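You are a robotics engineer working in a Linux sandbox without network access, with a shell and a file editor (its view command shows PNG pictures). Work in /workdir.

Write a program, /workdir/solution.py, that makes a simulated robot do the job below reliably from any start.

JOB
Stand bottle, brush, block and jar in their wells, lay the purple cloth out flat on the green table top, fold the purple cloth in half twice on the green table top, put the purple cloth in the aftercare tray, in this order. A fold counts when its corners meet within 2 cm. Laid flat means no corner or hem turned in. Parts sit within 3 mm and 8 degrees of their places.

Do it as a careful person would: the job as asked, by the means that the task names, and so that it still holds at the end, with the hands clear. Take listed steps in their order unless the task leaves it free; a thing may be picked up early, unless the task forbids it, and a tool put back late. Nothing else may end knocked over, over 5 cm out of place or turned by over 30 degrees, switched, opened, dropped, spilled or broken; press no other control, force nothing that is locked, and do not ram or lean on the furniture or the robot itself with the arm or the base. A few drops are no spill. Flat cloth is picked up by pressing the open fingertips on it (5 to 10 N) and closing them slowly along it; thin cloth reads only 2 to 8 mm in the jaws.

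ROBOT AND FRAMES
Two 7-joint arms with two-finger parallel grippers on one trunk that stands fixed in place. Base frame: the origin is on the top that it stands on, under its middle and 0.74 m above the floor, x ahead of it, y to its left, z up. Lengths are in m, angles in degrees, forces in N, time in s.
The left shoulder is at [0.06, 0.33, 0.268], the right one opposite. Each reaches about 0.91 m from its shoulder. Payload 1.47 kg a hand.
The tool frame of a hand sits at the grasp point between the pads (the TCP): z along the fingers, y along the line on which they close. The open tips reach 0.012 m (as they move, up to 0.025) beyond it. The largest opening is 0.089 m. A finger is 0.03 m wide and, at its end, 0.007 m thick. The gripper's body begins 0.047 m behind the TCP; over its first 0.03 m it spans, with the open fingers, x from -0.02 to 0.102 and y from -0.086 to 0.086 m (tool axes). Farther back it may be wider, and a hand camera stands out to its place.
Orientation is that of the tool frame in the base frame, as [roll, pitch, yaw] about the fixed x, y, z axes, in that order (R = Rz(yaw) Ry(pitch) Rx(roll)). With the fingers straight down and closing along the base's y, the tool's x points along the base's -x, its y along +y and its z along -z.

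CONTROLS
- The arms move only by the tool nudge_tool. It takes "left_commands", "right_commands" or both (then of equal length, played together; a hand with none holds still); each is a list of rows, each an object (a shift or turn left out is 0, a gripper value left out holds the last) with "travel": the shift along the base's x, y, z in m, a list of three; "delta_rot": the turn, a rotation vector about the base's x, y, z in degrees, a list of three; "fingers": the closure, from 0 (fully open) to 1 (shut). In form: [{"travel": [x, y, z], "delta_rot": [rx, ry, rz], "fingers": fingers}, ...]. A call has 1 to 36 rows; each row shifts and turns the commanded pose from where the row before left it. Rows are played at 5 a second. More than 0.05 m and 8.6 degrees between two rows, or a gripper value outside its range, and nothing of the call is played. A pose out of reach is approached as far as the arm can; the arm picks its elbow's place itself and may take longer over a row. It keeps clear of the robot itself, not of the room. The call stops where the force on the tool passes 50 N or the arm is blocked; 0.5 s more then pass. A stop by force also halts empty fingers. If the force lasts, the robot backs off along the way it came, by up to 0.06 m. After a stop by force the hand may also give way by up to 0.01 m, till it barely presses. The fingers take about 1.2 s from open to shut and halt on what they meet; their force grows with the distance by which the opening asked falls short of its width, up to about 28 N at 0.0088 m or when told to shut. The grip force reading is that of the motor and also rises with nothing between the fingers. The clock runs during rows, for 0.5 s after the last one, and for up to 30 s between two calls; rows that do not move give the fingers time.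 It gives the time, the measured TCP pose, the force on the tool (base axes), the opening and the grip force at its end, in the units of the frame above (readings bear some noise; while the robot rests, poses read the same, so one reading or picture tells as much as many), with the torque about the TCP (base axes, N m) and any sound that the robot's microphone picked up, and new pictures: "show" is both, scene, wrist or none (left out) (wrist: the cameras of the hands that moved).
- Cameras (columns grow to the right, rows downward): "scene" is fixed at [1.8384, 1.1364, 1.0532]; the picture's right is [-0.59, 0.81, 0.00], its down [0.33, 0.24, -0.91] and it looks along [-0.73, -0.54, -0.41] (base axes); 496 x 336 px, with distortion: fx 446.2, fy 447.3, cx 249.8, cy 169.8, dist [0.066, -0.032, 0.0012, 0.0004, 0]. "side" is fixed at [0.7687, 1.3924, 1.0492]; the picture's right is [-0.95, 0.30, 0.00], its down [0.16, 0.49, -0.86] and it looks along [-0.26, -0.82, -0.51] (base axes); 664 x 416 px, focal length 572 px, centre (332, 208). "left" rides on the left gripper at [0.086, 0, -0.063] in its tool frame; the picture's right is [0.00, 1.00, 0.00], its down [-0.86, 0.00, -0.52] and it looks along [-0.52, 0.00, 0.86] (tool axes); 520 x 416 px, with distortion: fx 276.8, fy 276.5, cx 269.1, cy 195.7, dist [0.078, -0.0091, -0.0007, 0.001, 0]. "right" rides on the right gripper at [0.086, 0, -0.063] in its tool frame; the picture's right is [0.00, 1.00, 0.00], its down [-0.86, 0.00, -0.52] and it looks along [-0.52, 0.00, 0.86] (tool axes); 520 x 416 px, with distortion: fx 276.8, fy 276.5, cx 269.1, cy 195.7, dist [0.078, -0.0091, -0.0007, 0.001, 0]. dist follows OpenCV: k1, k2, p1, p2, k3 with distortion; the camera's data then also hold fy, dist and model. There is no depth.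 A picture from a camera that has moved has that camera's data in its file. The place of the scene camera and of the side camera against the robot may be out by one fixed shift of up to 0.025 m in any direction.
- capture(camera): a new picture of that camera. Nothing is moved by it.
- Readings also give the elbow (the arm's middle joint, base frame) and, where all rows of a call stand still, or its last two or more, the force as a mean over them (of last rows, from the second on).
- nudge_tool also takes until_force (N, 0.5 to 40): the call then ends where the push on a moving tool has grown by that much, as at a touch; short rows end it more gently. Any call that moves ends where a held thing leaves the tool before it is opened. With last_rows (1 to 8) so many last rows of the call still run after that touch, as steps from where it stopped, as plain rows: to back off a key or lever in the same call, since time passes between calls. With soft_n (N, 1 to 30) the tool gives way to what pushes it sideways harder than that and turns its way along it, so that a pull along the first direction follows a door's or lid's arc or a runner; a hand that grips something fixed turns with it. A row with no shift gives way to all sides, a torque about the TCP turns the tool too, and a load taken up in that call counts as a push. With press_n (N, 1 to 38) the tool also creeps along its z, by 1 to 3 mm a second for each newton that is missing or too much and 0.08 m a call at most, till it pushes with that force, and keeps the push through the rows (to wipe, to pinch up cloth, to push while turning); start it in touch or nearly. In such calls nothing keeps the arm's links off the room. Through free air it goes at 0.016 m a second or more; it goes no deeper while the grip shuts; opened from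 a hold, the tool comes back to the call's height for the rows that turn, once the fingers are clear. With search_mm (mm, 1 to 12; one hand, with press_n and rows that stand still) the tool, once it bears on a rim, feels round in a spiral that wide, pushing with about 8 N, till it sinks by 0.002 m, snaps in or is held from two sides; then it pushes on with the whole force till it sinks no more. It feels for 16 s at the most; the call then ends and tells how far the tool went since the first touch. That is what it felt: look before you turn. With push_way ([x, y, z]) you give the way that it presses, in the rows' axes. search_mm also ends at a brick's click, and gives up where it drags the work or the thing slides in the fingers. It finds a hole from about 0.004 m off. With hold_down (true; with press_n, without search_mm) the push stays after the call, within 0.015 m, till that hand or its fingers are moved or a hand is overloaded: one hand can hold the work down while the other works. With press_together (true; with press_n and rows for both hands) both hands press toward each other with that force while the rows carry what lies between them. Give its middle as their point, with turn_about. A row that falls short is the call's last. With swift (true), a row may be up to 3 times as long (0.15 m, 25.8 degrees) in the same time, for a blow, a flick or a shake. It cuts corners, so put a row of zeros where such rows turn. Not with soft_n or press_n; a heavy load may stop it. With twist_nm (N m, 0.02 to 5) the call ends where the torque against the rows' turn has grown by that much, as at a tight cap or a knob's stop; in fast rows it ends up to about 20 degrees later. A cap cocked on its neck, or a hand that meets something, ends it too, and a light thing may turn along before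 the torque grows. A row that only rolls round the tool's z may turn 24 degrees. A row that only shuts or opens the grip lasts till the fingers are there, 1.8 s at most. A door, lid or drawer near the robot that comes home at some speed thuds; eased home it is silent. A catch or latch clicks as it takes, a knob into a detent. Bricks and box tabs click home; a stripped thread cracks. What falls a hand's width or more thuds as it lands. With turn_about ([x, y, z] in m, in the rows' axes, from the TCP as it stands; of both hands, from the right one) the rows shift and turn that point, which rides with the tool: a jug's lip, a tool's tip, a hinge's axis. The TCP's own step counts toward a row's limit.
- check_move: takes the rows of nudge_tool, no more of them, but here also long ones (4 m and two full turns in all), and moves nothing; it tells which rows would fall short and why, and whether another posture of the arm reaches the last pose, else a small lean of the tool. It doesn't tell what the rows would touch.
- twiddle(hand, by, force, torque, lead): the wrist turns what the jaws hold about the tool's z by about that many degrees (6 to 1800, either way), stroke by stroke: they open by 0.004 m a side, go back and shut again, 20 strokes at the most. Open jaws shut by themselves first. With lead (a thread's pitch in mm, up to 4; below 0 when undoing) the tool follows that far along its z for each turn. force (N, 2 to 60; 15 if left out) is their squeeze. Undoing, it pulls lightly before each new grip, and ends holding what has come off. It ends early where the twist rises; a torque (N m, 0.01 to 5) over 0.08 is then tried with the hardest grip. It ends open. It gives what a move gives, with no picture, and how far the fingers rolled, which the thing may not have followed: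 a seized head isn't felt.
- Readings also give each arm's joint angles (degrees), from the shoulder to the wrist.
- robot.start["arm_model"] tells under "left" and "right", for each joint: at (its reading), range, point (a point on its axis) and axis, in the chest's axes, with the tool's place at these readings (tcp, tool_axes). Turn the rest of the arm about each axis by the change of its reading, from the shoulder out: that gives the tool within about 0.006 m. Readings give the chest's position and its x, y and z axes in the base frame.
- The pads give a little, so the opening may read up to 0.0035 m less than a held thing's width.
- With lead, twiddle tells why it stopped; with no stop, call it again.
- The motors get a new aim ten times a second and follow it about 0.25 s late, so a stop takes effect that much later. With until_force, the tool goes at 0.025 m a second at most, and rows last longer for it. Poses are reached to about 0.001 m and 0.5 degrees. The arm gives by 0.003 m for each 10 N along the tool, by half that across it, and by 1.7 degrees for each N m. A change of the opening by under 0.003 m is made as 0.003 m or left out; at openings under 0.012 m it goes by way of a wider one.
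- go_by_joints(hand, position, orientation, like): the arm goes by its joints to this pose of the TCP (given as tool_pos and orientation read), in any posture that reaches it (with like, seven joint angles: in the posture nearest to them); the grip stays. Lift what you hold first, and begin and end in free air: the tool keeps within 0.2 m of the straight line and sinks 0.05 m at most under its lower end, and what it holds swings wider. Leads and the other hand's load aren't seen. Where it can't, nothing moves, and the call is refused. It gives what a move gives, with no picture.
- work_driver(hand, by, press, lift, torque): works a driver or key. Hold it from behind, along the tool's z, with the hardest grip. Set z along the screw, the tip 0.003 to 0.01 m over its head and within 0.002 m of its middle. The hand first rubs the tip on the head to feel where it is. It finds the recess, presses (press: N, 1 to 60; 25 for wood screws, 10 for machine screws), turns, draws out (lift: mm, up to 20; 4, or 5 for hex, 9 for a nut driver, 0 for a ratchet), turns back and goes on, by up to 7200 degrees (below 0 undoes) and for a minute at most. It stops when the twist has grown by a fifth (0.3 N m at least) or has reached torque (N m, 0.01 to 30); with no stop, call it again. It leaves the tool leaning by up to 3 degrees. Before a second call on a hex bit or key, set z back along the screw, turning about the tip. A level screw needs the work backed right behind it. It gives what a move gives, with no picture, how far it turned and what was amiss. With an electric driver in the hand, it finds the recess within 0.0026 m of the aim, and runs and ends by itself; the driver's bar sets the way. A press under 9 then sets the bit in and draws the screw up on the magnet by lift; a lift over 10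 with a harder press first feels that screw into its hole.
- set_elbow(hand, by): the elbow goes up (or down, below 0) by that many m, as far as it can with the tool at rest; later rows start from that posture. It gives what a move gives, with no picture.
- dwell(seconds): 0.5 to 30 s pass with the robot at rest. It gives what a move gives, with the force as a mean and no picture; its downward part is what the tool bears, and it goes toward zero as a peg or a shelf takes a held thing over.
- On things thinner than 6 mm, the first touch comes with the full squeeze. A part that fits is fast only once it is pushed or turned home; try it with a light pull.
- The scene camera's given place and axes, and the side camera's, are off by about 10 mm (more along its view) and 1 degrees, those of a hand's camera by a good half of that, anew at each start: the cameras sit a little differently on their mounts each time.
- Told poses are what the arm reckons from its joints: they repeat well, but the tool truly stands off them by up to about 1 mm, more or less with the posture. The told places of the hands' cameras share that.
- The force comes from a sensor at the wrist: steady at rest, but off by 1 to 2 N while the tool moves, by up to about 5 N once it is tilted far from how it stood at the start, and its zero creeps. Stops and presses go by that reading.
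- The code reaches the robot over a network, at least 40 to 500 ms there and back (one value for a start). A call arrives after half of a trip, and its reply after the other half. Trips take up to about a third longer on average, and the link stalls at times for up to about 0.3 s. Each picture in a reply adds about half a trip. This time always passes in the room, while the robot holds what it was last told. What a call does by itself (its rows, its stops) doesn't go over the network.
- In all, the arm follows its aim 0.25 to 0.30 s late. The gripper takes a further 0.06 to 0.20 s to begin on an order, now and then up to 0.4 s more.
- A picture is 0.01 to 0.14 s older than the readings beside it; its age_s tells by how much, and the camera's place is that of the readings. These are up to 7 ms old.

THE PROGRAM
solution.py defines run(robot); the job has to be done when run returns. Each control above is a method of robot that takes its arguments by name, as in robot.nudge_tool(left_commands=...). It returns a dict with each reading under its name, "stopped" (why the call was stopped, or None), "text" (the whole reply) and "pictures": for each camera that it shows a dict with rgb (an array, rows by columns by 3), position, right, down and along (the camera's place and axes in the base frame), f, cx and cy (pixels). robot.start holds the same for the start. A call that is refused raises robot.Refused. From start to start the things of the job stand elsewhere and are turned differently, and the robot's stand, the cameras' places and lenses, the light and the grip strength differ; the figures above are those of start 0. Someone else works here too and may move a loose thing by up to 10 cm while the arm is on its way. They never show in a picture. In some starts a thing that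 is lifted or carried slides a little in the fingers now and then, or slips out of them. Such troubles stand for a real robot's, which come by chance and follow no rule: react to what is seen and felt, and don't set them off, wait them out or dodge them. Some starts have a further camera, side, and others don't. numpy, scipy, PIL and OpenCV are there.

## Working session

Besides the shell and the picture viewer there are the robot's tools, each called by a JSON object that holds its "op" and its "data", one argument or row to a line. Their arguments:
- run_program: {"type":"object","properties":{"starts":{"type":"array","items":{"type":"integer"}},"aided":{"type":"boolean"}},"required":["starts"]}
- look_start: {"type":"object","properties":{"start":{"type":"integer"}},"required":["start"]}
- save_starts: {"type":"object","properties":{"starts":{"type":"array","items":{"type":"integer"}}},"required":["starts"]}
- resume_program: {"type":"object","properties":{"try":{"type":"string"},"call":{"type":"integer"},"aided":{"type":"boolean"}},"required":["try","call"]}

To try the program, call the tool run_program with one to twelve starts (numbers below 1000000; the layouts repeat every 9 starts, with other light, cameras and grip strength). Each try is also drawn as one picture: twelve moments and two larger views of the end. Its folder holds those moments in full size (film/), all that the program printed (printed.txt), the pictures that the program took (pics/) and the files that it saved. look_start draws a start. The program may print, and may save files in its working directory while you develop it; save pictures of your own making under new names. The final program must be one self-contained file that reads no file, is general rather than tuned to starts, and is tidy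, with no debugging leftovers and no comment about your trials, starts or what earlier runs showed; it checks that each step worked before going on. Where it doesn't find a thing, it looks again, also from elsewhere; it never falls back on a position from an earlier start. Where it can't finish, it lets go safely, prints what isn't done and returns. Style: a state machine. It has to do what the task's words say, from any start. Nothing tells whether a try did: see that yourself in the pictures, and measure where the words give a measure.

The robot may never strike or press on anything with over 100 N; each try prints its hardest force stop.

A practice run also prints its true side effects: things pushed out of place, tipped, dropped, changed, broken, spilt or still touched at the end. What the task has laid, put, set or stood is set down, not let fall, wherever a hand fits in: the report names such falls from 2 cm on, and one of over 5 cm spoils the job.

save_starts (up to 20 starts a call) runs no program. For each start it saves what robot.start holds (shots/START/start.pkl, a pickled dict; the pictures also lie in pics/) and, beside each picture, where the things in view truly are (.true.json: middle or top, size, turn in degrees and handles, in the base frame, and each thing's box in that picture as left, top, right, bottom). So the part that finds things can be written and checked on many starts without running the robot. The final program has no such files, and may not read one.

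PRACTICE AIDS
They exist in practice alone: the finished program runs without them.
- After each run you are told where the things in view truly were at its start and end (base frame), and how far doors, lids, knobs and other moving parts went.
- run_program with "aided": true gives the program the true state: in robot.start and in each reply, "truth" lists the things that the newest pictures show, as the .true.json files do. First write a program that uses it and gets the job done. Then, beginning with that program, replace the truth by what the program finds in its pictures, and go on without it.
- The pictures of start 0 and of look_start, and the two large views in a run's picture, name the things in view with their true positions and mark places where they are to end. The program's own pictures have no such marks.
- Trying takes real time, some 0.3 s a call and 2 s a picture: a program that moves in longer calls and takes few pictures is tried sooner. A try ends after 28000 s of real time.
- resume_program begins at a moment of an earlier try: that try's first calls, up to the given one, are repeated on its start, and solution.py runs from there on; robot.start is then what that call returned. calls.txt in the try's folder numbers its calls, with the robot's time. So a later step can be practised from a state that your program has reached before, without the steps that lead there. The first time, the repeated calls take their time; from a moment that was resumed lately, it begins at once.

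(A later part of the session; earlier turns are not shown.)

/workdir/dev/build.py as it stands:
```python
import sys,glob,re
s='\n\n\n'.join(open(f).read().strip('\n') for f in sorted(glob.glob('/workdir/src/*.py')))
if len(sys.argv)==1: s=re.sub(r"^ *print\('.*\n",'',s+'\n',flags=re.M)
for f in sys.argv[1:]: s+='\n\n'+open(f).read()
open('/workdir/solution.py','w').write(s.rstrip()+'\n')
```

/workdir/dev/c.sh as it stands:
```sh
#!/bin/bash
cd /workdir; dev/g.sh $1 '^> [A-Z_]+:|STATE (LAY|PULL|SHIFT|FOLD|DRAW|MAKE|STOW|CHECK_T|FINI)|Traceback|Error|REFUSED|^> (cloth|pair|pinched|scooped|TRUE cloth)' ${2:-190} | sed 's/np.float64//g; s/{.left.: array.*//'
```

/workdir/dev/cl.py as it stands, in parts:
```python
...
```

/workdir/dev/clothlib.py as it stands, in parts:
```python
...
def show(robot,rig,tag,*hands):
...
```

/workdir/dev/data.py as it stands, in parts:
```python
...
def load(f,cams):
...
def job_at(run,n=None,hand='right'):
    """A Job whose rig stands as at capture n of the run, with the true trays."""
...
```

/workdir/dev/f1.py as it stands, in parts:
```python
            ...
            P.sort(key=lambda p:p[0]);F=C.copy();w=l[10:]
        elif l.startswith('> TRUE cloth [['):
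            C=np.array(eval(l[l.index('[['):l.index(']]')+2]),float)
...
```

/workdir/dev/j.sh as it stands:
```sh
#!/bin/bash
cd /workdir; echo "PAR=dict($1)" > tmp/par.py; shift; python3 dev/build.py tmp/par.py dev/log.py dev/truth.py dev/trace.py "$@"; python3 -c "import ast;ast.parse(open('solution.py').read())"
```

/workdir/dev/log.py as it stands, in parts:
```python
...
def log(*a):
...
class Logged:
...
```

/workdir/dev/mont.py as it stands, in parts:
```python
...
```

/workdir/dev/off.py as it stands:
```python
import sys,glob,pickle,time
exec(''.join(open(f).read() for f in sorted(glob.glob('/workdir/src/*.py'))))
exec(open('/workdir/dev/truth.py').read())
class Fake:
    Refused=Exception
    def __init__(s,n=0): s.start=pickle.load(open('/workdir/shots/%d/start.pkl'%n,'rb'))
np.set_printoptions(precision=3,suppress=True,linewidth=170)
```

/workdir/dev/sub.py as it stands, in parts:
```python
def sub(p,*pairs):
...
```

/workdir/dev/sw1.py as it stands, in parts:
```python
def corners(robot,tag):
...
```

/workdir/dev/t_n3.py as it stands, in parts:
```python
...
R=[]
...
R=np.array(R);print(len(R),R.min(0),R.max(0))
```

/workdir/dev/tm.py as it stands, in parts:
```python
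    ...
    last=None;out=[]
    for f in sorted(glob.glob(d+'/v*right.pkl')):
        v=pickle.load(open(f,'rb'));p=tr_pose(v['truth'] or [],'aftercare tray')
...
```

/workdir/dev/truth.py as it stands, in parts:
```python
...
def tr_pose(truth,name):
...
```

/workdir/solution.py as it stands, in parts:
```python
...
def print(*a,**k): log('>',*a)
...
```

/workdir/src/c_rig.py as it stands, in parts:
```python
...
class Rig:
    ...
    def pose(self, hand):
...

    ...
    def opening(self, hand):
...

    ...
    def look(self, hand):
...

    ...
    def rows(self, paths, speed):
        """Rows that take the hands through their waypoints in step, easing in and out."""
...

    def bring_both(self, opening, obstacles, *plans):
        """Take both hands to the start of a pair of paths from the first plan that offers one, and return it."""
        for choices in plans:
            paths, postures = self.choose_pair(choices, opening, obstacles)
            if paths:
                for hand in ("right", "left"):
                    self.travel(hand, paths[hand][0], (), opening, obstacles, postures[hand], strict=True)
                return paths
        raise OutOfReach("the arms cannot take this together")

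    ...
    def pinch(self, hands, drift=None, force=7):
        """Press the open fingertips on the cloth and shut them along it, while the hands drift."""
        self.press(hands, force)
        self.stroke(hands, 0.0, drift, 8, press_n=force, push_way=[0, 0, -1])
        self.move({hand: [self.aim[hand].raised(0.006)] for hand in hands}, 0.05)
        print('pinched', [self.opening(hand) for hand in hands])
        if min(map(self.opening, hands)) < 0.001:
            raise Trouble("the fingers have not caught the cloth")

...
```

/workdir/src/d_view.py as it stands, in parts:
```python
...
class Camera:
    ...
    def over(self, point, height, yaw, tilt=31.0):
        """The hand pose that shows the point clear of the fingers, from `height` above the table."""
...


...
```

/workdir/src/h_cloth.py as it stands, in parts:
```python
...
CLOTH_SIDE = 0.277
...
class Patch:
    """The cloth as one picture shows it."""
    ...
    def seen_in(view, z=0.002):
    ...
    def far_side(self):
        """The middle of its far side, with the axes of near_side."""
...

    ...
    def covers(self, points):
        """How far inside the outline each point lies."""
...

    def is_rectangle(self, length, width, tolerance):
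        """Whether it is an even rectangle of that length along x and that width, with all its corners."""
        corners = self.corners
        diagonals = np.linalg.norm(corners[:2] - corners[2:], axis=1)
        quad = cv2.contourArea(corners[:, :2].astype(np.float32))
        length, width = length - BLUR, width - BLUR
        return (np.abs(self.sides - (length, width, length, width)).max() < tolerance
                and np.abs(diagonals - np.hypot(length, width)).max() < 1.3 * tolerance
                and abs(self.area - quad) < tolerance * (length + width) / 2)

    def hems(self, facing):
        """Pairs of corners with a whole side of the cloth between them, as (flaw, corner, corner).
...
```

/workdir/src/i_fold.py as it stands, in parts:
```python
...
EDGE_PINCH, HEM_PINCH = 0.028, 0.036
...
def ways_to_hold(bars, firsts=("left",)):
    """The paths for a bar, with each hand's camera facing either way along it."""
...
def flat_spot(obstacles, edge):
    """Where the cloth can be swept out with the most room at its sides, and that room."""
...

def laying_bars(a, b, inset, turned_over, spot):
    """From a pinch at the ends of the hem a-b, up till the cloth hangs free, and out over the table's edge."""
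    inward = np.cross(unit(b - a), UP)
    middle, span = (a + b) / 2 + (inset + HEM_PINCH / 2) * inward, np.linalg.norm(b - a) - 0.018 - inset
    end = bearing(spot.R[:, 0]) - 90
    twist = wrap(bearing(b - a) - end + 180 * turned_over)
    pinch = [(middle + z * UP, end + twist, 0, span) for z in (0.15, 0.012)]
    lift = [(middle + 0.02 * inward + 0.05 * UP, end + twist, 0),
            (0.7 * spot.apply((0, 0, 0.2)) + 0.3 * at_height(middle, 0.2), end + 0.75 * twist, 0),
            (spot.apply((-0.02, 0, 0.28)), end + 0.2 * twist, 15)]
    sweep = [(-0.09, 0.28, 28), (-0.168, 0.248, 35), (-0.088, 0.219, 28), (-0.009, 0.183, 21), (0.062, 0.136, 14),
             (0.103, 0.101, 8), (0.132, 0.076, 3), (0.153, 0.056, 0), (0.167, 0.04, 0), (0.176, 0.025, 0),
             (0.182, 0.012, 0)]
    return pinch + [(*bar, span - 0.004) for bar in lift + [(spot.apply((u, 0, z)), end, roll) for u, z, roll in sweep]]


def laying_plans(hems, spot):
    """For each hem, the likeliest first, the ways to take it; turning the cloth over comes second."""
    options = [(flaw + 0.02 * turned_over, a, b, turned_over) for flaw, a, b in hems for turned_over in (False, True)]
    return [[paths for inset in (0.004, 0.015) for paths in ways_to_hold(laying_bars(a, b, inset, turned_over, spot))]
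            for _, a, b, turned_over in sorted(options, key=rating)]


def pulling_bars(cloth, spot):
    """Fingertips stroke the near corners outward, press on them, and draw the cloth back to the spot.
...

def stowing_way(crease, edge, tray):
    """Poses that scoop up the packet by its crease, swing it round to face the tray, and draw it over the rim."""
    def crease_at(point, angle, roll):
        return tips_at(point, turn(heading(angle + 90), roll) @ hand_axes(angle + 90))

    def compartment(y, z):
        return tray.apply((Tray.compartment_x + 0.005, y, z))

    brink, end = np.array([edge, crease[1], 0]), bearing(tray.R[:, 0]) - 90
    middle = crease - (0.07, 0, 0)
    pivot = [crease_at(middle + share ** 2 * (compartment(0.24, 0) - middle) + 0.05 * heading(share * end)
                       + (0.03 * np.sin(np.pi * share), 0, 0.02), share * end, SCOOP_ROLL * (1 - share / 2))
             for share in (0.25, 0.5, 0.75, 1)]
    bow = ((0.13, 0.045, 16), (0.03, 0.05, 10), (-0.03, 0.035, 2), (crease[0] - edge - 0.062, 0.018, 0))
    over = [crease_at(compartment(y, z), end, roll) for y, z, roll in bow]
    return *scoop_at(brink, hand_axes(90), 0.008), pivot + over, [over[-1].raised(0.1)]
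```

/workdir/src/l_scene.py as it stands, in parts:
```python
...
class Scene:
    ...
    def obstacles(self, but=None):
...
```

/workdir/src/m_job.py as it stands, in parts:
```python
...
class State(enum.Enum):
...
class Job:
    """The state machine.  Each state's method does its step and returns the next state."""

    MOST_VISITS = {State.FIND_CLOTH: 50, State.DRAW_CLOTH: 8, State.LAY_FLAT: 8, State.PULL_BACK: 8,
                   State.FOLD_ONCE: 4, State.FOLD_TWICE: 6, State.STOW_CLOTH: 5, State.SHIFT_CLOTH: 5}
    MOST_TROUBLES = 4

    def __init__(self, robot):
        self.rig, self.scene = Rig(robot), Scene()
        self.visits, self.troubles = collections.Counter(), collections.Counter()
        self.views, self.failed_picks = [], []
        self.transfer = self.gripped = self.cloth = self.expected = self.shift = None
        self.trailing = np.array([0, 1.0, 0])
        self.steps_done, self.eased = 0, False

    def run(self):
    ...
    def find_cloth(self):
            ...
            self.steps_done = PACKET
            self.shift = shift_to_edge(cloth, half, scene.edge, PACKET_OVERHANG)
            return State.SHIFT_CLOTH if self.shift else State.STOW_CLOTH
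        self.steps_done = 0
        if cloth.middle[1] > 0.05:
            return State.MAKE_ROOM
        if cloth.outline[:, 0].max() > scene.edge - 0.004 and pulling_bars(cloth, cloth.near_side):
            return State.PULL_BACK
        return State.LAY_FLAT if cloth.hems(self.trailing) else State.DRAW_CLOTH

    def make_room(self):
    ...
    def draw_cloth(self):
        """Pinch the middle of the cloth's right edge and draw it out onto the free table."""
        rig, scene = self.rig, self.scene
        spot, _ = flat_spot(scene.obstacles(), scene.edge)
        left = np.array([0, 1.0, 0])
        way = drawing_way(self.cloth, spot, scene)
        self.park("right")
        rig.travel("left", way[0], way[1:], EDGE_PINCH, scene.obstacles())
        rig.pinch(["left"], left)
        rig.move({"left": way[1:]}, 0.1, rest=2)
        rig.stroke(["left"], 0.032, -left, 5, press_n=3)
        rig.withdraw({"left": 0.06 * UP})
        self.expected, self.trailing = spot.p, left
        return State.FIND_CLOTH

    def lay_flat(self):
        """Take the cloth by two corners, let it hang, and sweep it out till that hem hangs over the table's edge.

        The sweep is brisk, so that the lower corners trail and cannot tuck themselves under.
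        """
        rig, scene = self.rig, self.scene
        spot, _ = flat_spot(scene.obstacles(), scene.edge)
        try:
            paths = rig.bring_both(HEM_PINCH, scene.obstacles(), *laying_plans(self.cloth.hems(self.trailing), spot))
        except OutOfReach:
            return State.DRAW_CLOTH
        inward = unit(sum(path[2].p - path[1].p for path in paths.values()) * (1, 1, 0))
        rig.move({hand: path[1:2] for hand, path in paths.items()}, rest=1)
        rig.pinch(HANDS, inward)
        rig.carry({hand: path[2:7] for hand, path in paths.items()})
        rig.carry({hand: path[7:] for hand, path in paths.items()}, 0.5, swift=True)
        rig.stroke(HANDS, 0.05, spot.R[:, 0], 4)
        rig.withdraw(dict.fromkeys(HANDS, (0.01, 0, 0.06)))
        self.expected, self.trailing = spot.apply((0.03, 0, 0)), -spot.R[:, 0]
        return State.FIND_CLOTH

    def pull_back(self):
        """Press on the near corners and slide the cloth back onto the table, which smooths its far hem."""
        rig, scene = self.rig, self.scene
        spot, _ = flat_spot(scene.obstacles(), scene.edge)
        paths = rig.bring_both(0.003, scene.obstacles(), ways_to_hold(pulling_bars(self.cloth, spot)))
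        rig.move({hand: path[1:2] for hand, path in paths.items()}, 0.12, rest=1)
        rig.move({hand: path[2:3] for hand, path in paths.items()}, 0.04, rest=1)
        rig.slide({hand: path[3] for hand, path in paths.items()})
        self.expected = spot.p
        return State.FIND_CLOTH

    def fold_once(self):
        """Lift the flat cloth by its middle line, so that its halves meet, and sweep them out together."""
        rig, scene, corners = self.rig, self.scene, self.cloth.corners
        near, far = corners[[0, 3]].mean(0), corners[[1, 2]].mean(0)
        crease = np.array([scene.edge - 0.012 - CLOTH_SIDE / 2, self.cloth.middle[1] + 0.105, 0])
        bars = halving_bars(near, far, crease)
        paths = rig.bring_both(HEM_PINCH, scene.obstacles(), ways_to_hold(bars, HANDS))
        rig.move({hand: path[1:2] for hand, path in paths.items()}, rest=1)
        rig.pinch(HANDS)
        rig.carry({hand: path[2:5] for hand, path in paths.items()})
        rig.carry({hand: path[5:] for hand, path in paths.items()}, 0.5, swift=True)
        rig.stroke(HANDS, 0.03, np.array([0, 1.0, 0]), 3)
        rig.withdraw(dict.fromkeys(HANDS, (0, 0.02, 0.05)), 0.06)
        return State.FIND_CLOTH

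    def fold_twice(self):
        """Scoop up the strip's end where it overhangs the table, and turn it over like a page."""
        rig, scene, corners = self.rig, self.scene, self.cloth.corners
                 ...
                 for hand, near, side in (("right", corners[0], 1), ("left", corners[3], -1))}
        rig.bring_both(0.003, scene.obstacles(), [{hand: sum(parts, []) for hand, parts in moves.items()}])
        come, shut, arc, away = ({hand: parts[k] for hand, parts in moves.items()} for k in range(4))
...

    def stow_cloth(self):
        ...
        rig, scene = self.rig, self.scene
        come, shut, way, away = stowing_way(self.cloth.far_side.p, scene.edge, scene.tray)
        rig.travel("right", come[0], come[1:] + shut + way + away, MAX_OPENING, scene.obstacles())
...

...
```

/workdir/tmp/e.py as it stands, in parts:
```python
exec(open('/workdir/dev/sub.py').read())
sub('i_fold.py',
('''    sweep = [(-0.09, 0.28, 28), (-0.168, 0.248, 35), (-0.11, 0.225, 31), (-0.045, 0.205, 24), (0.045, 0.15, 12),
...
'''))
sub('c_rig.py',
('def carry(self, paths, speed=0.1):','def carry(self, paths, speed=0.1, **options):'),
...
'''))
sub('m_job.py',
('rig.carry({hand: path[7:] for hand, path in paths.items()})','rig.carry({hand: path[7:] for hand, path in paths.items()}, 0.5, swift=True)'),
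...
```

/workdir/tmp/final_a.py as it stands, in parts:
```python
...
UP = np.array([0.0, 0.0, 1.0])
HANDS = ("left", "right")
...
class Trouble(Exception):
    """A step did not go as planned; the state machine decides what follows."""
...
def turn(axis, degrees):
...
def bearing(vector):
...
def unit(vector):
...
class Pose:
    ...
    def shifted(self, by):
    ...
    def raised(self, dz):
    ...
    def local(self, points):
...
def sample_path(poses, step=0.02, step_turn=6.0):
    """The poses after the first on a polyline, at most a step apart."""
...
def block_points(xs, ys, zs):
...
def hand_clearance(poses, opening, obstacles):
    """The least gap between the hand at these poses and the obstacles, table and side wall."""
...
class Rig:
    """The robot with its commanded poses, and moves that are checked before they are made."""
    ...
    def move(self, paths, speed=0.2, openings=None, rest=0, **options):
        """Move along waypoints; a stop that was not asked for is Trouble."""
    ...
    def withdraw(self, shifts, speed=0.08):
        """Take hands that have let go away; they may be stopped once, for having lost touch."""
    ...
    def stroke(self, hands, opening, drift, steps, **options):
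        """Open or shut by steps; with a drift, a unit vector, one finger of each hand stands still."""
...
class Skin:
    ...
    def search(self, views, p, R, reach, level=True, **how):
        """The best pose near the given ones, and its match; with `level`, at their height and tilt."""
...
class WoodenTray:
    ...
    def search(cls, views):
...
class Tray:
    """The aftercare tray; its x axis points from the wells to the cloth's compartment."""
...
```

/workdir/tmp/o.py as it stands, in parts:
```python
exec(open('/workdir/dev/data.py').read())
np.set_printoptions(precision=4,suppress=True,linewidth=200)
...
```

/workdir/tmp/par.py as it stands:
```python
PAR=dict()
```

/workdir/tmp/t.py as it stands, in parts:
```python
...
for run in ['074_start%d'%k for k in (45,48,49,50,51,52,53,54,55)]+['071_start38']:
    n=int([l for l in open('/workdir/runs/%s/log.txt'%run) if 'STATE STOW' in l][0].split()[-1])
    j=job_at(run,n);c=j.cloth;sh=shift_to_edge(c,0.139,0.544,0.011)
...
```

{"op": "resume_program", "data": {
  "try": "099_start116",
  "call": 215,
  "aided": true
}}

```text
start 116: the program ran to its end; ended at 534 s after 15 calls; force stops 0; side effects: none; picture: runs/106_start116/film.png
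truly, at the start (base frame, m): aftercare tray middle [0.301, -0.399, 0.014], turned 85.0 degrees; chain wash bottle middle [0.176, -0.23, 0.04], turned 62.0 degrees; chain brush middle [0.257, -0.221, 0.038], turned 96.0 degrees; buffing block middle [0.328, -0.251, 0.03], turned 90.0 degrees; polish jar middle [0.472, -0.19, 0.021], turned 129.0 degrees; purple cloth middle [0.341, 0.238, 0.01], its own corners [[0.447, 0.18, 0.001], [0.468, 0.328, 0.003], [0.196, 0.3, 0.001], [0.207, 0.143, 0.007]], 61% lying open; green table top top [0.185, -0.073, 0.0], turned -90.0 degrees; aftercare tray top [0.333, -0.401, 0.004], turned -95.0 degrees; wooden tray middle [0.272, 0.119, 0.009], turned 103.0 degrees
truly, at the end (base frame, m): aftercare tray middle [0.301, -0.399, 0.014], turned 85.0 degrees; chain wash bottle middle [0.203, -0.458, 0.044], turned 62.0 degrees; chain brush middle [0.207, -0.416, 0.042], turned 50.0 degrees; buffing block middle [0.21, -0.378, 0.034], turned 85.0 degrees; polish jar middle [0.214, -0.33, 0.025], turned 126.0 degrees; purple cloth middle [0.343, -0.409, 0.009], its own corners [[0.281, -0.335, 0.007], [0.285, -0.337, 0.009], [0.283, -0.34, 0.01], [0.284, -0.339, 0.005]], 27% lying open; green table top top [0.185, -0.073, 0.0], turned -90.0 degrees; aftercare tray top [0.333, -0.402, 0.004], turned -95.0 degrees; wooden tray middle [0.272, 0.142, 0.009], turned 97.0 degrees; battery pack middle [0.27, 0.468, 0.025], turned 90.0 degrees; red lead middle [0.385, 0.538, 0.003]; yellow lead middle [0.465, 0.538, 0.003]; lens stand middle [0.269, 0.57, 0.055], turned 90.0 degrees
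```

```bash
cd /workdir && grep -v capture runs/106_start116/log.txt | sed 's/q\[[^]]*\]//g; s/{[^}]*}//' | cut -c1-200; grep -n "class Tray" -A22 src/f_things.py | head -40
```

```text
73
  #2 517s nudge  r p[0.4744, -0.1738, 0.0429] F[-0.1, 0.5, -0.8] w0.0036   
> C split [[368, -87, 3], [373, -89, 5], [372, -92, 7], [372, -90, 1]] [4, 4]
  #5 526s nudge  r p[0.3332, -0.4527, 0.044] F[-0.1, 0.9, 1.5] w0.0039   
  #6 527s nudge  r p[0.3331, -0.4528, 0.0435] F[-0.4, 0.7, 1.9] w0.0039   
> C end [[281, -335, 7], [285, -337, 9], [283, -340, 10], [284, -339, 5]] [4, 5]
  #9 530s nudge  r p[0.3326, -0.4606, 0.0434] F[0.0, 0.3, -0.7] w0.0199   
> C open [[281, -335, 7], [285, -337, 9], [283, -340, 10], [284, -339, 5]] [4, 5]
  #11 533s nudge  r p[0.3329, -0.4608, 0.1434] F[-0.1, 0.3, -0.8] w0.0199   
> C away [[281, -335, 7], [285, -337, 9], [283, -340, 10], [284, -339, 5]] [4, 5]
37:class Tray:
38-    """The aftercare tray; its x axis points from the wells to the cloth's compartment."""
39-    size = (0.258, 0.194, 0.028)
40-    floor, insert_top = 0.004, 0.0258
41-    wells_x, compartment_x = -0.092, 0.032
42-    body = np.vstack([rectangle(0.1255, 0.0935, 0), rectangle(0.1272, 0.0952, 0.003),
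43-                      rectangle(0.1292, 0.0971, 0.0253), rectangle(0.128, 0.0959, 0.028)])
44-    skin = Skin.of((block_points((-0.119, -0.065), np.linspace(-0.085, 0.085, 9), (insert_top,)), UP, DARK),
45-                   (frame_points(0.075, 0.08, 0.016) + (0.04, 0, 0), UP, PALE),
46-                   (frame_points(0.14, 0.108, 0.014), UP, TABLE))
47-
48-    @classmethod
49-    def outline(cls, view, pose):
50-        """The tray against the table, the dark insert against the tray, and the wells' mouths."""
51-        eye, (back, front), half = pose.local(view.pose.p), (cls.wells_x - 0.032, cls.wells_x + 0.032), 0.092
52-        rear, left, right = np.where([eye[0] < back, eye[1] > half, eye[1] < -half], 0.0272, cls.insert_top)
53-        foot = cls.floor if eye[0] > front else cls.insert_top
54-        insert = np.array([(back, -half, rear), (back, half, rear), (back, half, left), (front, half, left),
55-                           (front, half, foot), (front, -half, foot), (front, -half, right), (back, -half, right)])
56-        covers = PURPLE | PINK | TEAL | GOLD | WOOD
57-        samples = (visible_samples(view, pose, rim_of(view, pose, cls.body), (1, -1, 0), covers)
58-                   + visible_samples(view, pose, insert, (-1, -1, -1), covers,
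59-                                     inside=[rim_of(view, pose, rectangle(0.127, 0.095, 0.0272))]))
```

```bash
cd /workdir && python3 - <<'EOF'
import pickle
d=pickle.load(open('runs/106_start116/v001_scene.pkl','rb'))
print(d['last']['time_s'],d['last']['right_tool_pos'],d['last']['right_orientation'],[t.get('own_corners') for t in d['truth'] if 'cloth' in t['name']])
EOF
head -3 runs/106_start116/calls.txt; sed -n 211,218p runs/106_start116/calls.txt; grep REFUSED runs/099_start116/log.txt | cut -c1-200; diff <(sed -n '/^def stowing_way/,/^# ---/p' runs/099_start116/solution.py) <(sed -n '/^def stowing_way/,/^# ---/p' solution.py)
```

```text
508.0 [0.3446, -0.332, 0.0734] [167.1, -0.1, 175.5] [[[0.299, -0.216, 0.003], [0.3, -0.218, 0.005], [0.298, -0.222, 0.007], [0.3, -0.219, 0.001]]]
1 2.6 s nudge_tool
2 2.9 s capture
3 6.9 s go_by_joints
211 500.4 s nudge_tool
212 503.6 s nudge_tool
213 506.5 s nudge_tool
214 509.4 s nudge_tool
215 508.0 s nudge_tool
216 508.3 s capture
217 508.7 s capture
218 509.1 s capture
  REFUSED go_by_joints it found no way there; nothing moved {'position': [0.097, -0.159, 0.165], 'like': [27.801, 23.214, 66.413, 113.005, -28.428, 64.754, 66.827]}
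```

```bash
cd /workdir && cat > tmp/x.py <<'EOF'
def run(robot):
    try:
        robot=Logged(robot);rig=Rig(robot);robot.capture(camera='scene')
        tray=tr_pose(robot.truth,'aftercare tray')
        come, shut, way, away = stowing_way(np.array([0.5565,-0.0818,0]),0.5447,tray)
        way=[p.shifted((0.0025,0.003,0)) for p in way]
        rig.move({'right':way[5:]},0.06,rest=2);corners(robot,'end');robot.capture(camera='right')
        rig.stroke(["right"], 0.02, -tray.R[:, 1], 3);corners(robot,'open')
        rig.withdraw({"right": 0.1 * UP}, 0.06);corners(robot,'away');robot.capture(camera='right')
    except Exception: log(traceback.format_exc())
EOF
dev/j.sh "" dev/sw1.py tmp/x.py
```

```text
(no output)
```

{"op": "resume_program", "data": {
  "try": "099_start116",
  "call": 215,
  "aided": true
}}

```text
start 116: the program ran to its end; ended at 520 s after 11 calls; force stops 0; side effects: none; picture: runs/107_start116/film.png
truly, at the start (base frame, m): aftercare tray middle [0.301, -0.399, 0.014], turned 85.0 degrees; chain wash bottle middle [0.176, -0.23, 0.04], turned 62.0 degrees; chain brush middle [0.257, -0.221, 0.038], turned 96.0 degrees; buffing block middle [0.328, -0.251, 0.03], turned 90.0 degrees; polish jar middle [0.472, -0.19, 0.021], turned 129.0 degrees; purple cloth middle [0.341, 0.238, 0.01], its own corners [[0.447, 0.18, 0.001], [0.468, 0.328, 0.003], [0.196, 0.3, 0.001], [0.207, 0.143, 0.007]], 61% lying open; green table top top [0.185, -0.073, 0.0], turned -90.0 degrees; aftercare tray top [0.333, -0.401, 0.004], turned -95.0 degrees; wooden tray middle [0.272, 0.119, 0.009], turned 103.0 degrees
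truly, at the end (base frame, m): aftercare tray middle [0.301, -0.398, 0.014], turned 85.0 degrees; chain wash bottle middle [0.203, -0.458, 0.044], turned 62.0 degrees; chain brush middle [0.207, -0.416, 0.042], turned 51.0 degrees; buffing block middle [0.21, -0.378, 0.034], turned 86.0 degrees; polish jar middle [0.213, -0.329, 0.025], turned 126.0 degrees; purple cloth middle [0.346, -0.405, 0.008], its own corners [[0.286, -0.331, 0.007], [0.289, -0.331, 0.009], [0.287, -0.335, 0.011], [0.288, -0.333, 0.005]], 26% lying open; green table top top [0.185, -0.073, 0.0], turned -90.0 degrees; aftercare tray top [0.333, -0.4, 0.004], turned -95.0 degrees; wooden tray middle [0.272, 0.142, 0.009], turned 97.0 degrees; battery pack middle [0.27, 0.468, 0.025], turned 90.0 degrees; red lead middle [0.385, 0.538, 0.003]; yellow lead middle [0.465, 0.538, 0.003]; lens stand middle [0.269, 0.57, 0.055], turned 90.0 degrees
```

```bash
cd /workdir && grep -v capture runs/107_start116/log.txt | sed 's/q\[[^]]*\]//g; s/{[^}]*}//' | cut -c1-200
```

```text
  #2 513s nudge  r p[0.3356, -0.4478, 0.0439] F[-0.4, 0.7, 1.8] w0.0039   
> C end [[286, -331, 7], [289, -331, 9], [287, -335, 11], [288, -333, 5]] [3, 4]
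  #5 516s nudge  r p[0.3346, -0.4562, 0.0435] F[-0.1, 0.5, -0.7] w0.0199   
> C open [[286, -331, 7], [289, -331, 9], [287, -335, 11], [288, -333, 5]] [3, 4]
  #7 519s nudge  r p[0.3352, -0.4563, 0.1435] F[-0.1, 0.2, -0.7] w0.0199   
> C away [[286, -331, 7], [289, -331, 9], [287, -335, 11], [288, -333, 5]] [3, 4]
```

```bash
cd /workdir && python3 - <<'EOF'
exec(open('/workdir/dev/data.py').read())
np.set_printoptions(precision=4,suppress=True,linewidth=200)
R=[]
for r in sorted(glob.glob('runs/0[789][0-9]_*')):
    try: L=open(r+'/log.txt').read().split('\n')
    except: continue
    i=[k for k,l in enumerate(L) if l.startswith('STATE STOW')]
    j=[k for k,l in enumerate(L) if l.startswith('STATE CHECK_TRAY')]
    if not(i and j): continue
    pre=[l for l in L[:i[0]] if l.startswith('> cloth')];post=[l for l in L[j[0]:] if l.startswith('> cloth')];tp=[l for l in L[j[0]:] if l.startswith('> TRUE cloth [[')]
    if not(pre and post and tp): continue
    g=lambda l:np.array(eval(l[l.index('[['):l.index(']]')+2]),float)
    A=g(pre[-1]);B=g(post[0]);T=g(tp[0]);d=max(eval(tp[0].split('dist ')[1].split(' {')[0]))
    F=sorted(glob.glob(r+'/v*right.pkl'));tray=tr_pose(pickle.load(open(F[-1],'rb'))['truth'],'aftercare tray')
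    if tray is None: continue
    Bl=tray.local(np.c_[B,np.zeros(4)])[:,:2]*1000
    skew=1000*(A[[0,3],1].mean()-A[[1,2],1].mean())
    R.append([skew,Bl[[0,1],0].mean(),Bl[[2,3],0].mean(),Bl[[0,1],1].mean(),Bl[[2,3],1].mean(),d])
    print(r[5:],np.round(R[-1]).astype(int))
R=np.array(R);print(len(R),R.mean(0).round(1),R.std(0).round(1),np.polyfit(R[:,0],R[:,2],1))
EOF
```

```text
070_start34 [ 13  30  23 -68  68   9]
071_start37 [-17  29  44 -66  67 150]
071_start38 [ 20  28  41 -72  70  26]
071_start39 [  4  28  31 -70  69  14]
071_start41 [  5  35  30 -70  71  12]
071_start42 [  6  30  29 -70  65  19]
071_start44 [  4  36  26 -72  70  23]
073_start43 [ -6  29  35 -67  74  12]
074_start45 [ 16  24  27 -68  73  14]
074_start48 [  4  26  37 -68  73   7]
074_start49 [ 15  31  47 -65  76  10]
074_start50 [  7  22  44 -67  70   8]
074_start51 [ 13  25  33 -70  71  25]
074_start52 [ 11  31  39 -67  75  10]
074_start53 [ 14  37  25 -69  71  12]
074_start54 [ 17  20  34 -68  71   9]
074_start55 [ 12  30  42 -65  70  13]
076_start51 [ 13  37  23 -77  61  28]
077_start51 [ -2  35  34 -75  60  13]
078_start57 [  3  35  39 -74  65  11]
078_start58 [  3  37  46 -77  63  10]
078_start59 [  6  37  47 -72  67  10]
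078_start60 [  6  36  47 -71  67  14]
078_start61 [ -1  33  28 -70  70  43]
078_start62 [  0  34  43 -70  68  11]
078_start63 [  0  37  43 -72  65   8]
078_start64 [  8  39  50 -75  65  10]
078_start65 [ 10  38  44 -75  63   8]
078_start66 [  5  33  41 -73  66   9]
078_start67 [  5  34  48 -76  63  10]
078_start68 [  7  36  44 -74  64   8]
081_start69 [  5  36  46 -74  65  12]
081_start70 [  7  39  47 -73  62   9]
081_start71 [  4  36  47 -75  61   9]
081_start72 [  3  38  47 -72  67  17]
081_start74 [  1  34  41 -74  61  12]
081_start75 [  4  34  41 -73  62  13]
081_start76 [  0  35  42 -71  66  13]
081_start77 [  4  36  42 -75  59  16]
085_start81 [  6  35  43 -69  68   9]
085_start82 [  3  39  45 -71  67  12]
085_start83 [  3  33  47 -75  63  10]
085_start84 [  6  37  38 -72  66  11]
085_start85 [  3  34  43 -70  70  10]
085_start86 [  5  35  38 -71  68  10]
085_start88 [  8  37  37 -73  66   9]
085_start89 [  1  40  45 -56  82  15]
085_start90 [  5  38  43 -71  68  10]
085_start91 [  7  37  48 -75  60   9]
085_start92 [  3  38  44 -72  67  11]
090_start100 [  1  41  41 -73  63  13]
090_start101 [  3  35  40 -74  64  11]
090_start105 [  4  34  41 -70  69   8]
090_start107 [  6  35  48 -71  68  14]
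090_start114 [  5  36  41 -67  71   9]
090_start93 [  4  36  43 -73  64  10]
090_start94 [  1  34  41 -71  64  14]
090_start95 [  4  33  43 -71  64  11]
090_start96 [  6  38  41 -65  71  13]
090_start97 [  1  37  44 -69  69  11]
090_start98 [  0  36  40 -71  68   9]
090_start99 [  2  35  37 -75  61  10]
099_start102 [  1  34  41 -74  62   9]
099_start103 [  2  45  42 -61  74  12]
099_start106 [  3  38  46 -64  74   9]
099_start108 [  4  35  40 -71  65  12]
099_start109 [  3  38  41 -74  64  10]
099_start111 [  3  39  41 -69  68   9]
099_start112 [  4  37  40 -68  69  17]
099_start113 [  5  36  42 -64  73  10]
099_start115 [ 11  36  47 -79  56  10]
099_start116 [ 10  34  58 -65  75  29]
72 [  5.   34.5  40.6 -70.7  67.1  14.5] [ 5.3  4.2  6.6  3.9  4.6 17.1] [-0.2166 41.6893]
```

```bash
cd /workdir && sed -n '277,295p;336,351p' runs/099_start104/log.txt | sed 's/q\[[^]]*\]//g; s/{[^}]*}//' | cut -c1-170; grep "^> hems" runs/099_start104/log.txt | sed 's/np.float64//g' | sed -n 3,8p; python3 dev/cl.py 099_start104:208,228,246,282
```

```text
STATE LAY_FLAT 371.4 n 165
> hems [(np.float64(0.018), [0.536, -0.111], [0.265, -0.122]), (np.float64(0.02), [0.262, 0.017], [0.543, 0.052])]
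> pair 0.01568549738767322
  #166 378s go_by  r p[0.28, -0.0875, 0.1749] F[-0.6, -0.1, 0.2] w0.0888   
  #167 379s nudge  r p[0.2803, -0.0888, 0.1759] F[-0.4, 0.2, 0.1] w0.0363   
  #168 382s nudge  l p[0.5178, -0.0785, 0.1757] F[-0.1, 0.1, 0.3] w0.0355   
  #169 384s nudge  l p[0.5184, -0.0783, 0.0377] F[0.0, 0.2, 0.4] w0.0355  r p[0.28, -0.0889, 0.0377] F[-0.6, 0.1, 0.5] w0.0363   
  #170 386s nudge  l p[0.5186, -0.0783, 0.0273] F[0.2, -0.2, 1.6] w0.0355  STOP stopped in row 6 (left hand): the force on the tool changed by as much as was asked 
  #171 388s nudge  r p[0.2804, -0.0888, 0.0268] F[-0.1, 0.2, 1.8] w0.0363  STOP stopped in row 5 (right hand): the force on the tool changed by as much as was asked 
  #172 389s nudge  l p[0.5195, -0.0791, 0.0268] F[-1.7, 0.7, 7.8] w0.0359  r p[0.2808, -0.0883, 0.0263] F[-2.1, 0.2, 8.2] w0.0366   
  #173 392s nudge  l p[0.519, -0.0622, 0.0271] F[-0.3, -0.9, 7.2] w0.0022  r p[0.2797, -0.0706, 0.0271] F[-0.3, -1.4, 6.5] w0.0015   
  #174 393s nudge  l p[0.5172, -0.0605, 0.0279] F[0.1, 0.0, 0.7] w0.0022  r p[0.2784, -0.0703, 0.0299] F[-0.3, 0.2, 0.5] w0.0011   
> pinched [0.0022, 0.0011]
  #175 399s nudge  l p[0.3045, 0.0059, 0.3012] F[-0.2, 0.0, 0.2] w0.0022  r p[0.3047, -0.2293, 0.3021] F[-0.5, 0.4, 0.8] w0.0000  STOP stopped in row 26 (right hand): the
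  #176 402s nudge  l p[0.2319, 0.006, 0.2693] F[0.0, 0.0, -0.1] w0.0022  r p[0.2322, -0.2298, 0.2694] F[-0.1, 0.4, 0.7] w0.0000   
  #177 405s nudge  l p[0.5681, 0.0047, 0.0369] F[-0.2, 0.0, 0.4] w0.0022  r p[0.568, -0.2294, 0.037] F[-0.6, 0.2, 0.5] w0.0000   
  #178 406s nudge  l p[0.592, 0.0045, 0.0372] F[-0.2, 0.3, 0.2] w0.0503  r p[0.5928, -0.2292, 0.0365] F[-0.6, 0.1, 0.3] w0.0496   
  #179 408s nudge  l p[0.6027, 0.0051, 0.097] F[-0.2, 0.3, 0.1] w0.0503  r p[0.6024, -0.2293, 0.0975] F[-0.4, 0.2, 0.1] w0.0496   
  cpu 4.8
STATE LAY_FLAT 463.7 n 208
> hems [(np.float64(0.046), [0.51, -0.096], [0.261, -0.195]), (np.float64(0.055), [0.264, -0.034], [0.51, -0.096])]
> pair 0.015740022236669204
  #209 470s go_by  r p[0.2641, -0.1579, 0.1749] F[-0.4, 0.2, 0.5] w0.0888   
  #210 472s nudge  r p[0.2653, -0.1585, 0.176] F[-0.5, 0.4, 0.4] w0.0355   
  #211 474s go_by  l p[0.4832, -0.0712, 0.1754] F[-0.1, 0.3, 0.3] w0.0037   
  #212 476s nudge  l p[0.4818, -0.0728, 0.1756] F[-0.3, 0.1, 0.2] w0.0355   
  #213 478s nudge  l p[0.4818, -0.0724, 0.0376] F[-0.2, 0.0, 0.3] w0.0355  r p[0.2656, -0.1578, 0.0376] F[-0.4, 0.3, 0.6] w0.0355   
  #214 480s nudge  l p[0.482, -0.0732, 0.0246] F[-0.7, 0.5, 1.2] w0.0355  STOP stopped in row 6 (left hand): the force on the tool changed by as much as was asked 
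  #215 482s nudge  r p[0.2664, -0.1572, 0.0286] F[0.1, 0.3, 2.8] w0.0359  STOP stopped in row 5 (right hand): the force on the tool changed by as much as was asked 
  #216 483s nudge  l p[0.4825, -0.0727, 0.0242] F[-3.3, 2.5, 8.6] w0.0363  r p[0.2662, -0.1575, 0.0278] F[0.3, 0.5, 7.0] w0.0359   
  #217 486s nudge  l p[0.477, -0.0578, 0.0244] F[0.0, -1.6, 7.2] w0.0000  r p[0.2595, -0.1413, 0.0279] F[0.3, -1.2, 7.1] w0.0015   
  #218 487s nudge  l p[0.4756, -0.0551, 0.0249] F[-0.1, 0.3, 0.2] w0.0000  r p[0.2589, -0.1415, 0.032] F[-0.4, 0.3, 0.5] w0.0015   
> pinched [0.0, 0.0015]
> LAY_FLAT: the fingers have not caught the cloth
  cpu 4.4
> hems [((0.018), [0.536, -0.111], [0.265, -0.122]), ((0.02), [0.262, 0.017], [0.543, 0.052])]
> hems [((0.018), [0.536, -0.111], [0.265, -0.122]), ((0.02), [0.262, 0.017], [0.543, 0.052])]
> hems [((0.046), [0.51, -0.096], [0.261, -0.195]), ((0.055), [0.264, -0.034], [0.51, -0.096])]
> hems [((0.046), [0.51, -0.096], [0.261, -0.195]), ((0.055), [0.264, -0.034], [0.51, -0.096])]
> hems [((0.049), [0.503, -0.107], [0.248, -0.179]), ((0.063), [0.269, -0.021], [0.503, -0.107])]
> hems [((0.049), [0.503, -0.107], [0.248, -0.179]), ((0.063), [0.269, -0.021], [0.503, -0.107])]
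```

View /workdir/tmp/m.png

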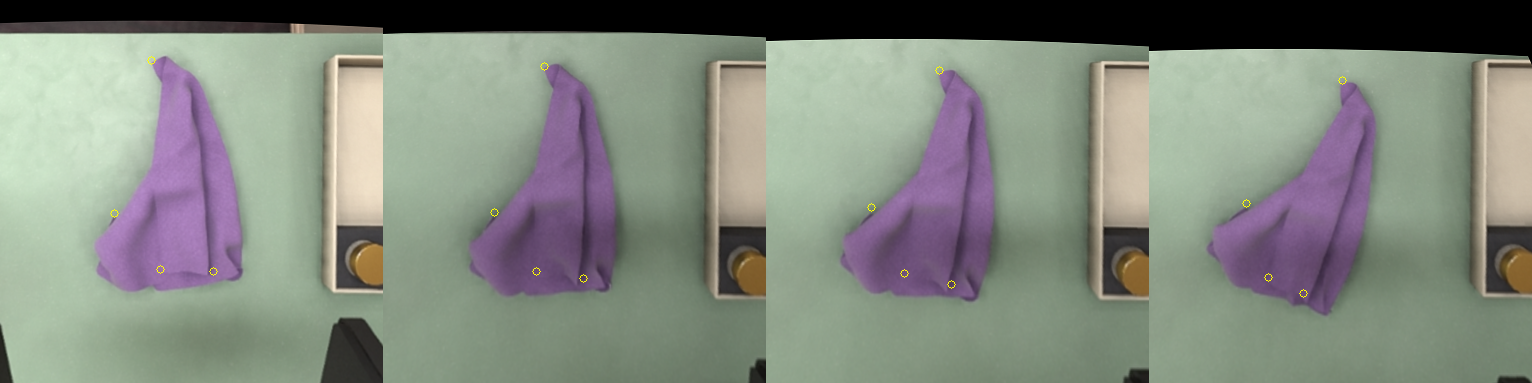

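```bash
cd /workdir && cp -r src tmp/src_bak_0500 && python3 - <<'EOF'
exec(open('/workdir/dev/sub.py').read())
sub('h_cloth.py',('''    def is_rectangle(self''','''    def onto(self, point):
        """The point if it lies on the cloth, else the nearest one that lies well on it."""
        steps = np.arange(-0.05, 0.051, 0.0025)
        points = point + block_points(steps, steps, (0,))
        costs = np.linalg.norm(points - point, axis=1) + 3 * np.maximum(0.009 - self.covers(points), 0)
        return point if self.covers([point])[0] > 0.002 else points[costs.argmin()]

    def off_middle(self, pose):
        """How far to the left of the pose the middle between the side hems lies, or None if they don't both show."""
        local = pose.local(self.outline)
        band = local[np.abs(local[:, 0]) < 0.012, 1]
        print('band', band.size and (band.min(), band.max()))
        return (band.min() + band.max()) / 2 if band.size and abs(np.ptp(band) - CLOTH_SIDE) < 0.012 else None

    def is_rectangle(self'''))
sub('i_fold.py',('''def laying_bars(a, b, inset, turned_over, spot):
    """From a pinch at the ends of the hem a-b, up till the cloth hangs free, and out over the table's edge."""
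    inward = np.cross(unit(b - a), UP)
    middle, span = (a + b) / 2 + (inset + HEM_PINCH / 2) * inward, np.linalg.norm(b - a) - 0.018 - inset
''','''def pinches_at(cloth, a, b, inset):
    """Where to pinch the cloth near the ends of the hem a-b."""
    along = unit(b - a)
    inward = (inset + HEM_PINCH / 2) * np.cross(along, UP)
    return [cloth.onto(corner + inward + end * (0.009 + inset / 2) * along) for corner, end in ((a, 1), (b, -1))]


def laying_bars(a, b, turned_over, spot):
    """From pinches at a and b, up till the cloth hangs free, and out over the table's edge."""
    middle, span, inward = (a + b) / 2, np.linalg.norm(b - a), np.cross(unit(b - a), UP)
'''),
('''def laying_plans(hems, spot):
    """For each hem, the likeliest first, the ways to take it; turning the cloth over comes second."""
    options = [(flaw + 0.02 * turned_over, a, b, turned_over) for flaw, a, b in hems for turned_over in (False, True)]
    return [[paths for inset in (0.004, 0.015) for paths in ways_to_hold(laying_bars(a, b, inset, turned_over, spot))]
            for _, a, b, turned_over in sorted(options, key=rating)]
''','''def laying_plans(cloth, facing, deeper, spot):
    """For each hem, the likeliest first, the ways to take it; turning the cloth over comes second."""
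    options = [(flaw + 0.02 * turned_over, a, b, turned_over)
               for flaw, a, b in cloth.hems(facing) for turned_over in (False, True)]
    return ([paths for inset in (0.004, 0.015)
             for paths in ways_to_hold(laying_bars(*pinches_at(cloth, a, b, inset + deeper), turned_over, spot))]
            for _, a, b, turned_over in sorted(options, key=rating))
'''),
('''def stowing_way(crease, edge, tray):''','''def stowing_way(cloth, edge, tray):'''),
('''Tray.compartment_x + 0.005, y, z))

    brink, end = np.array([edge, crease[1], 0]), bearing(tray.R[:, 0]) - 90
''','''Tray.compartment_x + 0.002, y, z))

    crease = cloth.far_side.p
    brink = np.array([edge, crease[1], 0])
    end = bearing(tray.R[:, 0]) - 90 - bearing(crease - cloth.corners[[0, 3]].mean(0))
'''))
sub('c_rig.py',('''hands)) < 0.001:
            raise Trouble("the fingers have not caught the cloth")''','''hands)) < 0.0013:
            raise Trouble("the fingers have not caught the cloth")'''))
sub('m_job.py',('stowing_way(self.cloth.far_side.p,','stowing_way(self.cloth,'),
('''    MOST_VISITS = {State.FIND_CLOTH: 50, State.DRAW_CLOTH: 8, State.LAY_FLAT: 8, State.PULL_BACK: 8,
                   State.FOLD_ONCE: 4, State.FOLD_TWICE: 6, State.STOW_CLOTH: 5, State.SHIFT_CLOTH: 5}
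    MOST_TROUBLES = 4
''','''    MOST_VISITS = {State.FIND_CLOTH: 80, State.DRAW_CLOTH: 12, State.LAY_FLAT: 16, State.PULL_BACK: 16,
                   State.FOLD_ONCE: 6, State.FOLD_TWICE: 8, State.STOW_CLOTH: 6, State.SHIFT_CLOTH: 10}
    MOST_TROUBLES = 7
'''),
('''        self.steps_done, self.eased = 0, False
''','''        self.steps_done, self.missed_pinches, self.eased = 0, 0, False
'''),
('''        return State.LAY_FLAT if cloth.hems(self.trailing) else State.DRAW_CLOTH
''','''        return State.LAY_FLAT if cloth.hems(self.trailing) and self.missed_pinches < 3 else State.DRAW_CLOTH
'''),
('''        self.expected, self.trailing = spot.p, left
''','''        self.expected, self.trailing, self.missed_pinches = spot.p, left, 0
'''),
('''        try:
            paths = rig.bring_both(HEM_PINCH, scene.obstacles(), *laying_plans(self.cloth.hems(self.trailing), spot))
''','''        plans = laying_plans(self.cloth, self.trailing, 0.008 * self.missed_pinches, spot)
        try:
            paths = rig.bring_both(HEM_PINCH, scene.obstacles(), plans)
'''),
('''        rig.pinch(HANDS, inward)
''','''        self.missed_pinches += 1
        rig.pinch(HANDS, inward)
        self.missed_pinches = 0
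'''),
('''rig.bring_both(0.003, scene.obstacles(), ways_to_hold(pulling_bars(self.cloth, spot)))''','''rig.bring_both(0.003, scene.obstacles(), [ways_to_hold(pulling_bars(self.cloth, spot))])'''),
('''        paths = rig.bring_both(HEM_PINCH, scene.obstacles(), ways_to_hold(bars, HANDS))
        rig.move({hand: path[1:2] for hand, path in paths.items()}, rest=1)
        rig.pinch(HANDS)
''','''        paths = rig.bring_both(HEM_PINCH, scene.obstacles(), [ways_to_hold(bars, HANDS)])
        rig.move({hand: [path[1].raised(0.07)] for hand, path in paths.items()}, rest=2)
        rig.move({hand: [path[1].shifted(self.centring(hand, near, far))] for hand, path in paths.items()}, 0.1, rest=1)
        rig.pinch(HANDS)
'''),
('''    def fold_twice(self):''','''    def centring(self, hand, near, far):
        """The shift that brings a hand over the cloth's middle line, by a close look at the end that it hovers over."""
        view = self.rig.look(hand)
        share = 0.1 if view.tool.p[0] < (near[0] + far[0]) / 2 else 0.9
        line, cloth = Pose(near + share * (far - near), turn(UP, bearing(far - near))), Patch.seen_in(view)
        offset = cloth.off_middle(line) if cloth else None
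        print('centring', hand, line.p, offset)
        return (offset or 0.0) * line.R[:, 1]

    def fold_twice(self):'''),
('''scene.obstacles(), [{hand: sum(parts, []) for hand, parts in moves.items()}])''','''scene.obstacles(), [[{hand: sum(parts, []) for hand, parts in moves.items()}]])'''))
sub('c_rig.py',('def bring_both(self, opening, obstacles, *plans):','def bring_both(self, opening, obstacles, plans):'))
EOF
cat > dev/fault.py <<'EOF'
# injects one lost grip: PAR['faults'] = {start: (STATE, hand, share of the first carry)} or by start number
import os,re,random
_S=int(re.search(r'start(\d+)',os.getcwd())[1]);_r=random.Random(_S)
_K=PAR['kinds'];FAULT=[_K[_S%len(_K)],None,_r.uniform(0.35,0.95)]
FAULT[1]={'STOW_CLOTH':'right','DRAW_CLOTH':'left'}.get(FAULT[0]) or _r.choice(HANDS)
_play2=Rig.play
def play(self,rows,**o):
    st,h,sh=FAULT
    if st==self.robot.tag and h in rows and len(rows[h])>14 and self.asked[h]<0.001 and self.opening(h)>0.001:
        k=int(sh*(len(rows[h])-8));rows[h][k]=dict(rows[h][k],fingers=0.8);rows[h][k+6]=dict(rows[h][k+6],fingers=1.0)
        log('> FAULT',st,h,k,len(rows[h]));FAULT[0]=None
    return _play2(self,rows,**o)
Rig.play=play
EOF
dev/j.sh "kinds=('LAY_FLAT','FOLD_ONCE','FOLD_TWICE','LAY_FLAT','STOW_CLOTH','DRAW_CLOTH')" dev/fault.py; awk 'length>120' src/*.py | cut -c1-80; python3 - <<'EOF'
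exec(open('/workdir/dev/data.py').read())
import time
j=job_at('099_start104',208);spot,_=flat_spot(j.scene.obstacles(),0.544)
t=time.time()
for f,a,b in j.cloth.hems(np.array([-1.,0,0])): print(a,b,pinches_at(j.cloth,a,b,0.004),time.time()-t)
P=[list(p) for p in laying_plans(j.cloth,np.array([-1.,0,0]),0,spot)];print(len(P),len(P[0]))
j=job_at('099_start116',210)
for w in (stowing_way(j.cloth,0.544,j.scene.tray),):
    print(hand_clearance(sample_path(w[2]+w[3]),0.02,[b for b in j.scene.obstacles() if b.size!=Tray.size]),w[2][-1].p,bearing(-w[2][-1].R[:,0]))
print([(b.size) for b in j.scene.obstacles()])
EOF
```

```text
        print('hems', [(round(f, 3), a[:2].round(3).tolist(), b[:2].round(3).tol
hems [(np.float64(0.044), [0.515, -0.095], [0.266, -0.199]), (np.float64(0.054), [0.267, -0.033], [0.515, -0.095])]
[ 0.515 -0.095  0.   ] [ 0.266 -0.199  0.   ] [array([ 0.507, -0.107,  0.   ]), array([ 0.267, -0.175,  0.   ])] 0.008878946304321289
[ 0.267 -0.033  0.   ] [ 0.515 -0.095  0.   ] [array([ 0.272, -0.057,  0.   ]), array([ 0.499, -0.114,  0.   ])] 0.016933917999267578
hems [(np.float64(0.044), [0.515, -0.095], [0.266, -0.199]), (np.float64(0.054), [0.267, -0.033], [0.515, -0.095])]
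4 8
0.014411351977248318 [ 0.331 -0.45   0.043] -0.93299445576082
[(0.069, 0.194, 0.028), (0.005, 0.194, 0.028), (0.258, 0.005, 0.028), (0.258, 0.005, 0.028), (0.33, 0.2, 0.018), (np.float64(0.03), np.float64(0.03), np.float64(0.079)), (0.03, 0.016, 0.06), (np.float64(0.040799999999999996), np.float64(0.040799999999999996), np.float64(0.042)), (np.float64(0.0216), np.float64(0.0216), np.float64(0.076))]
```

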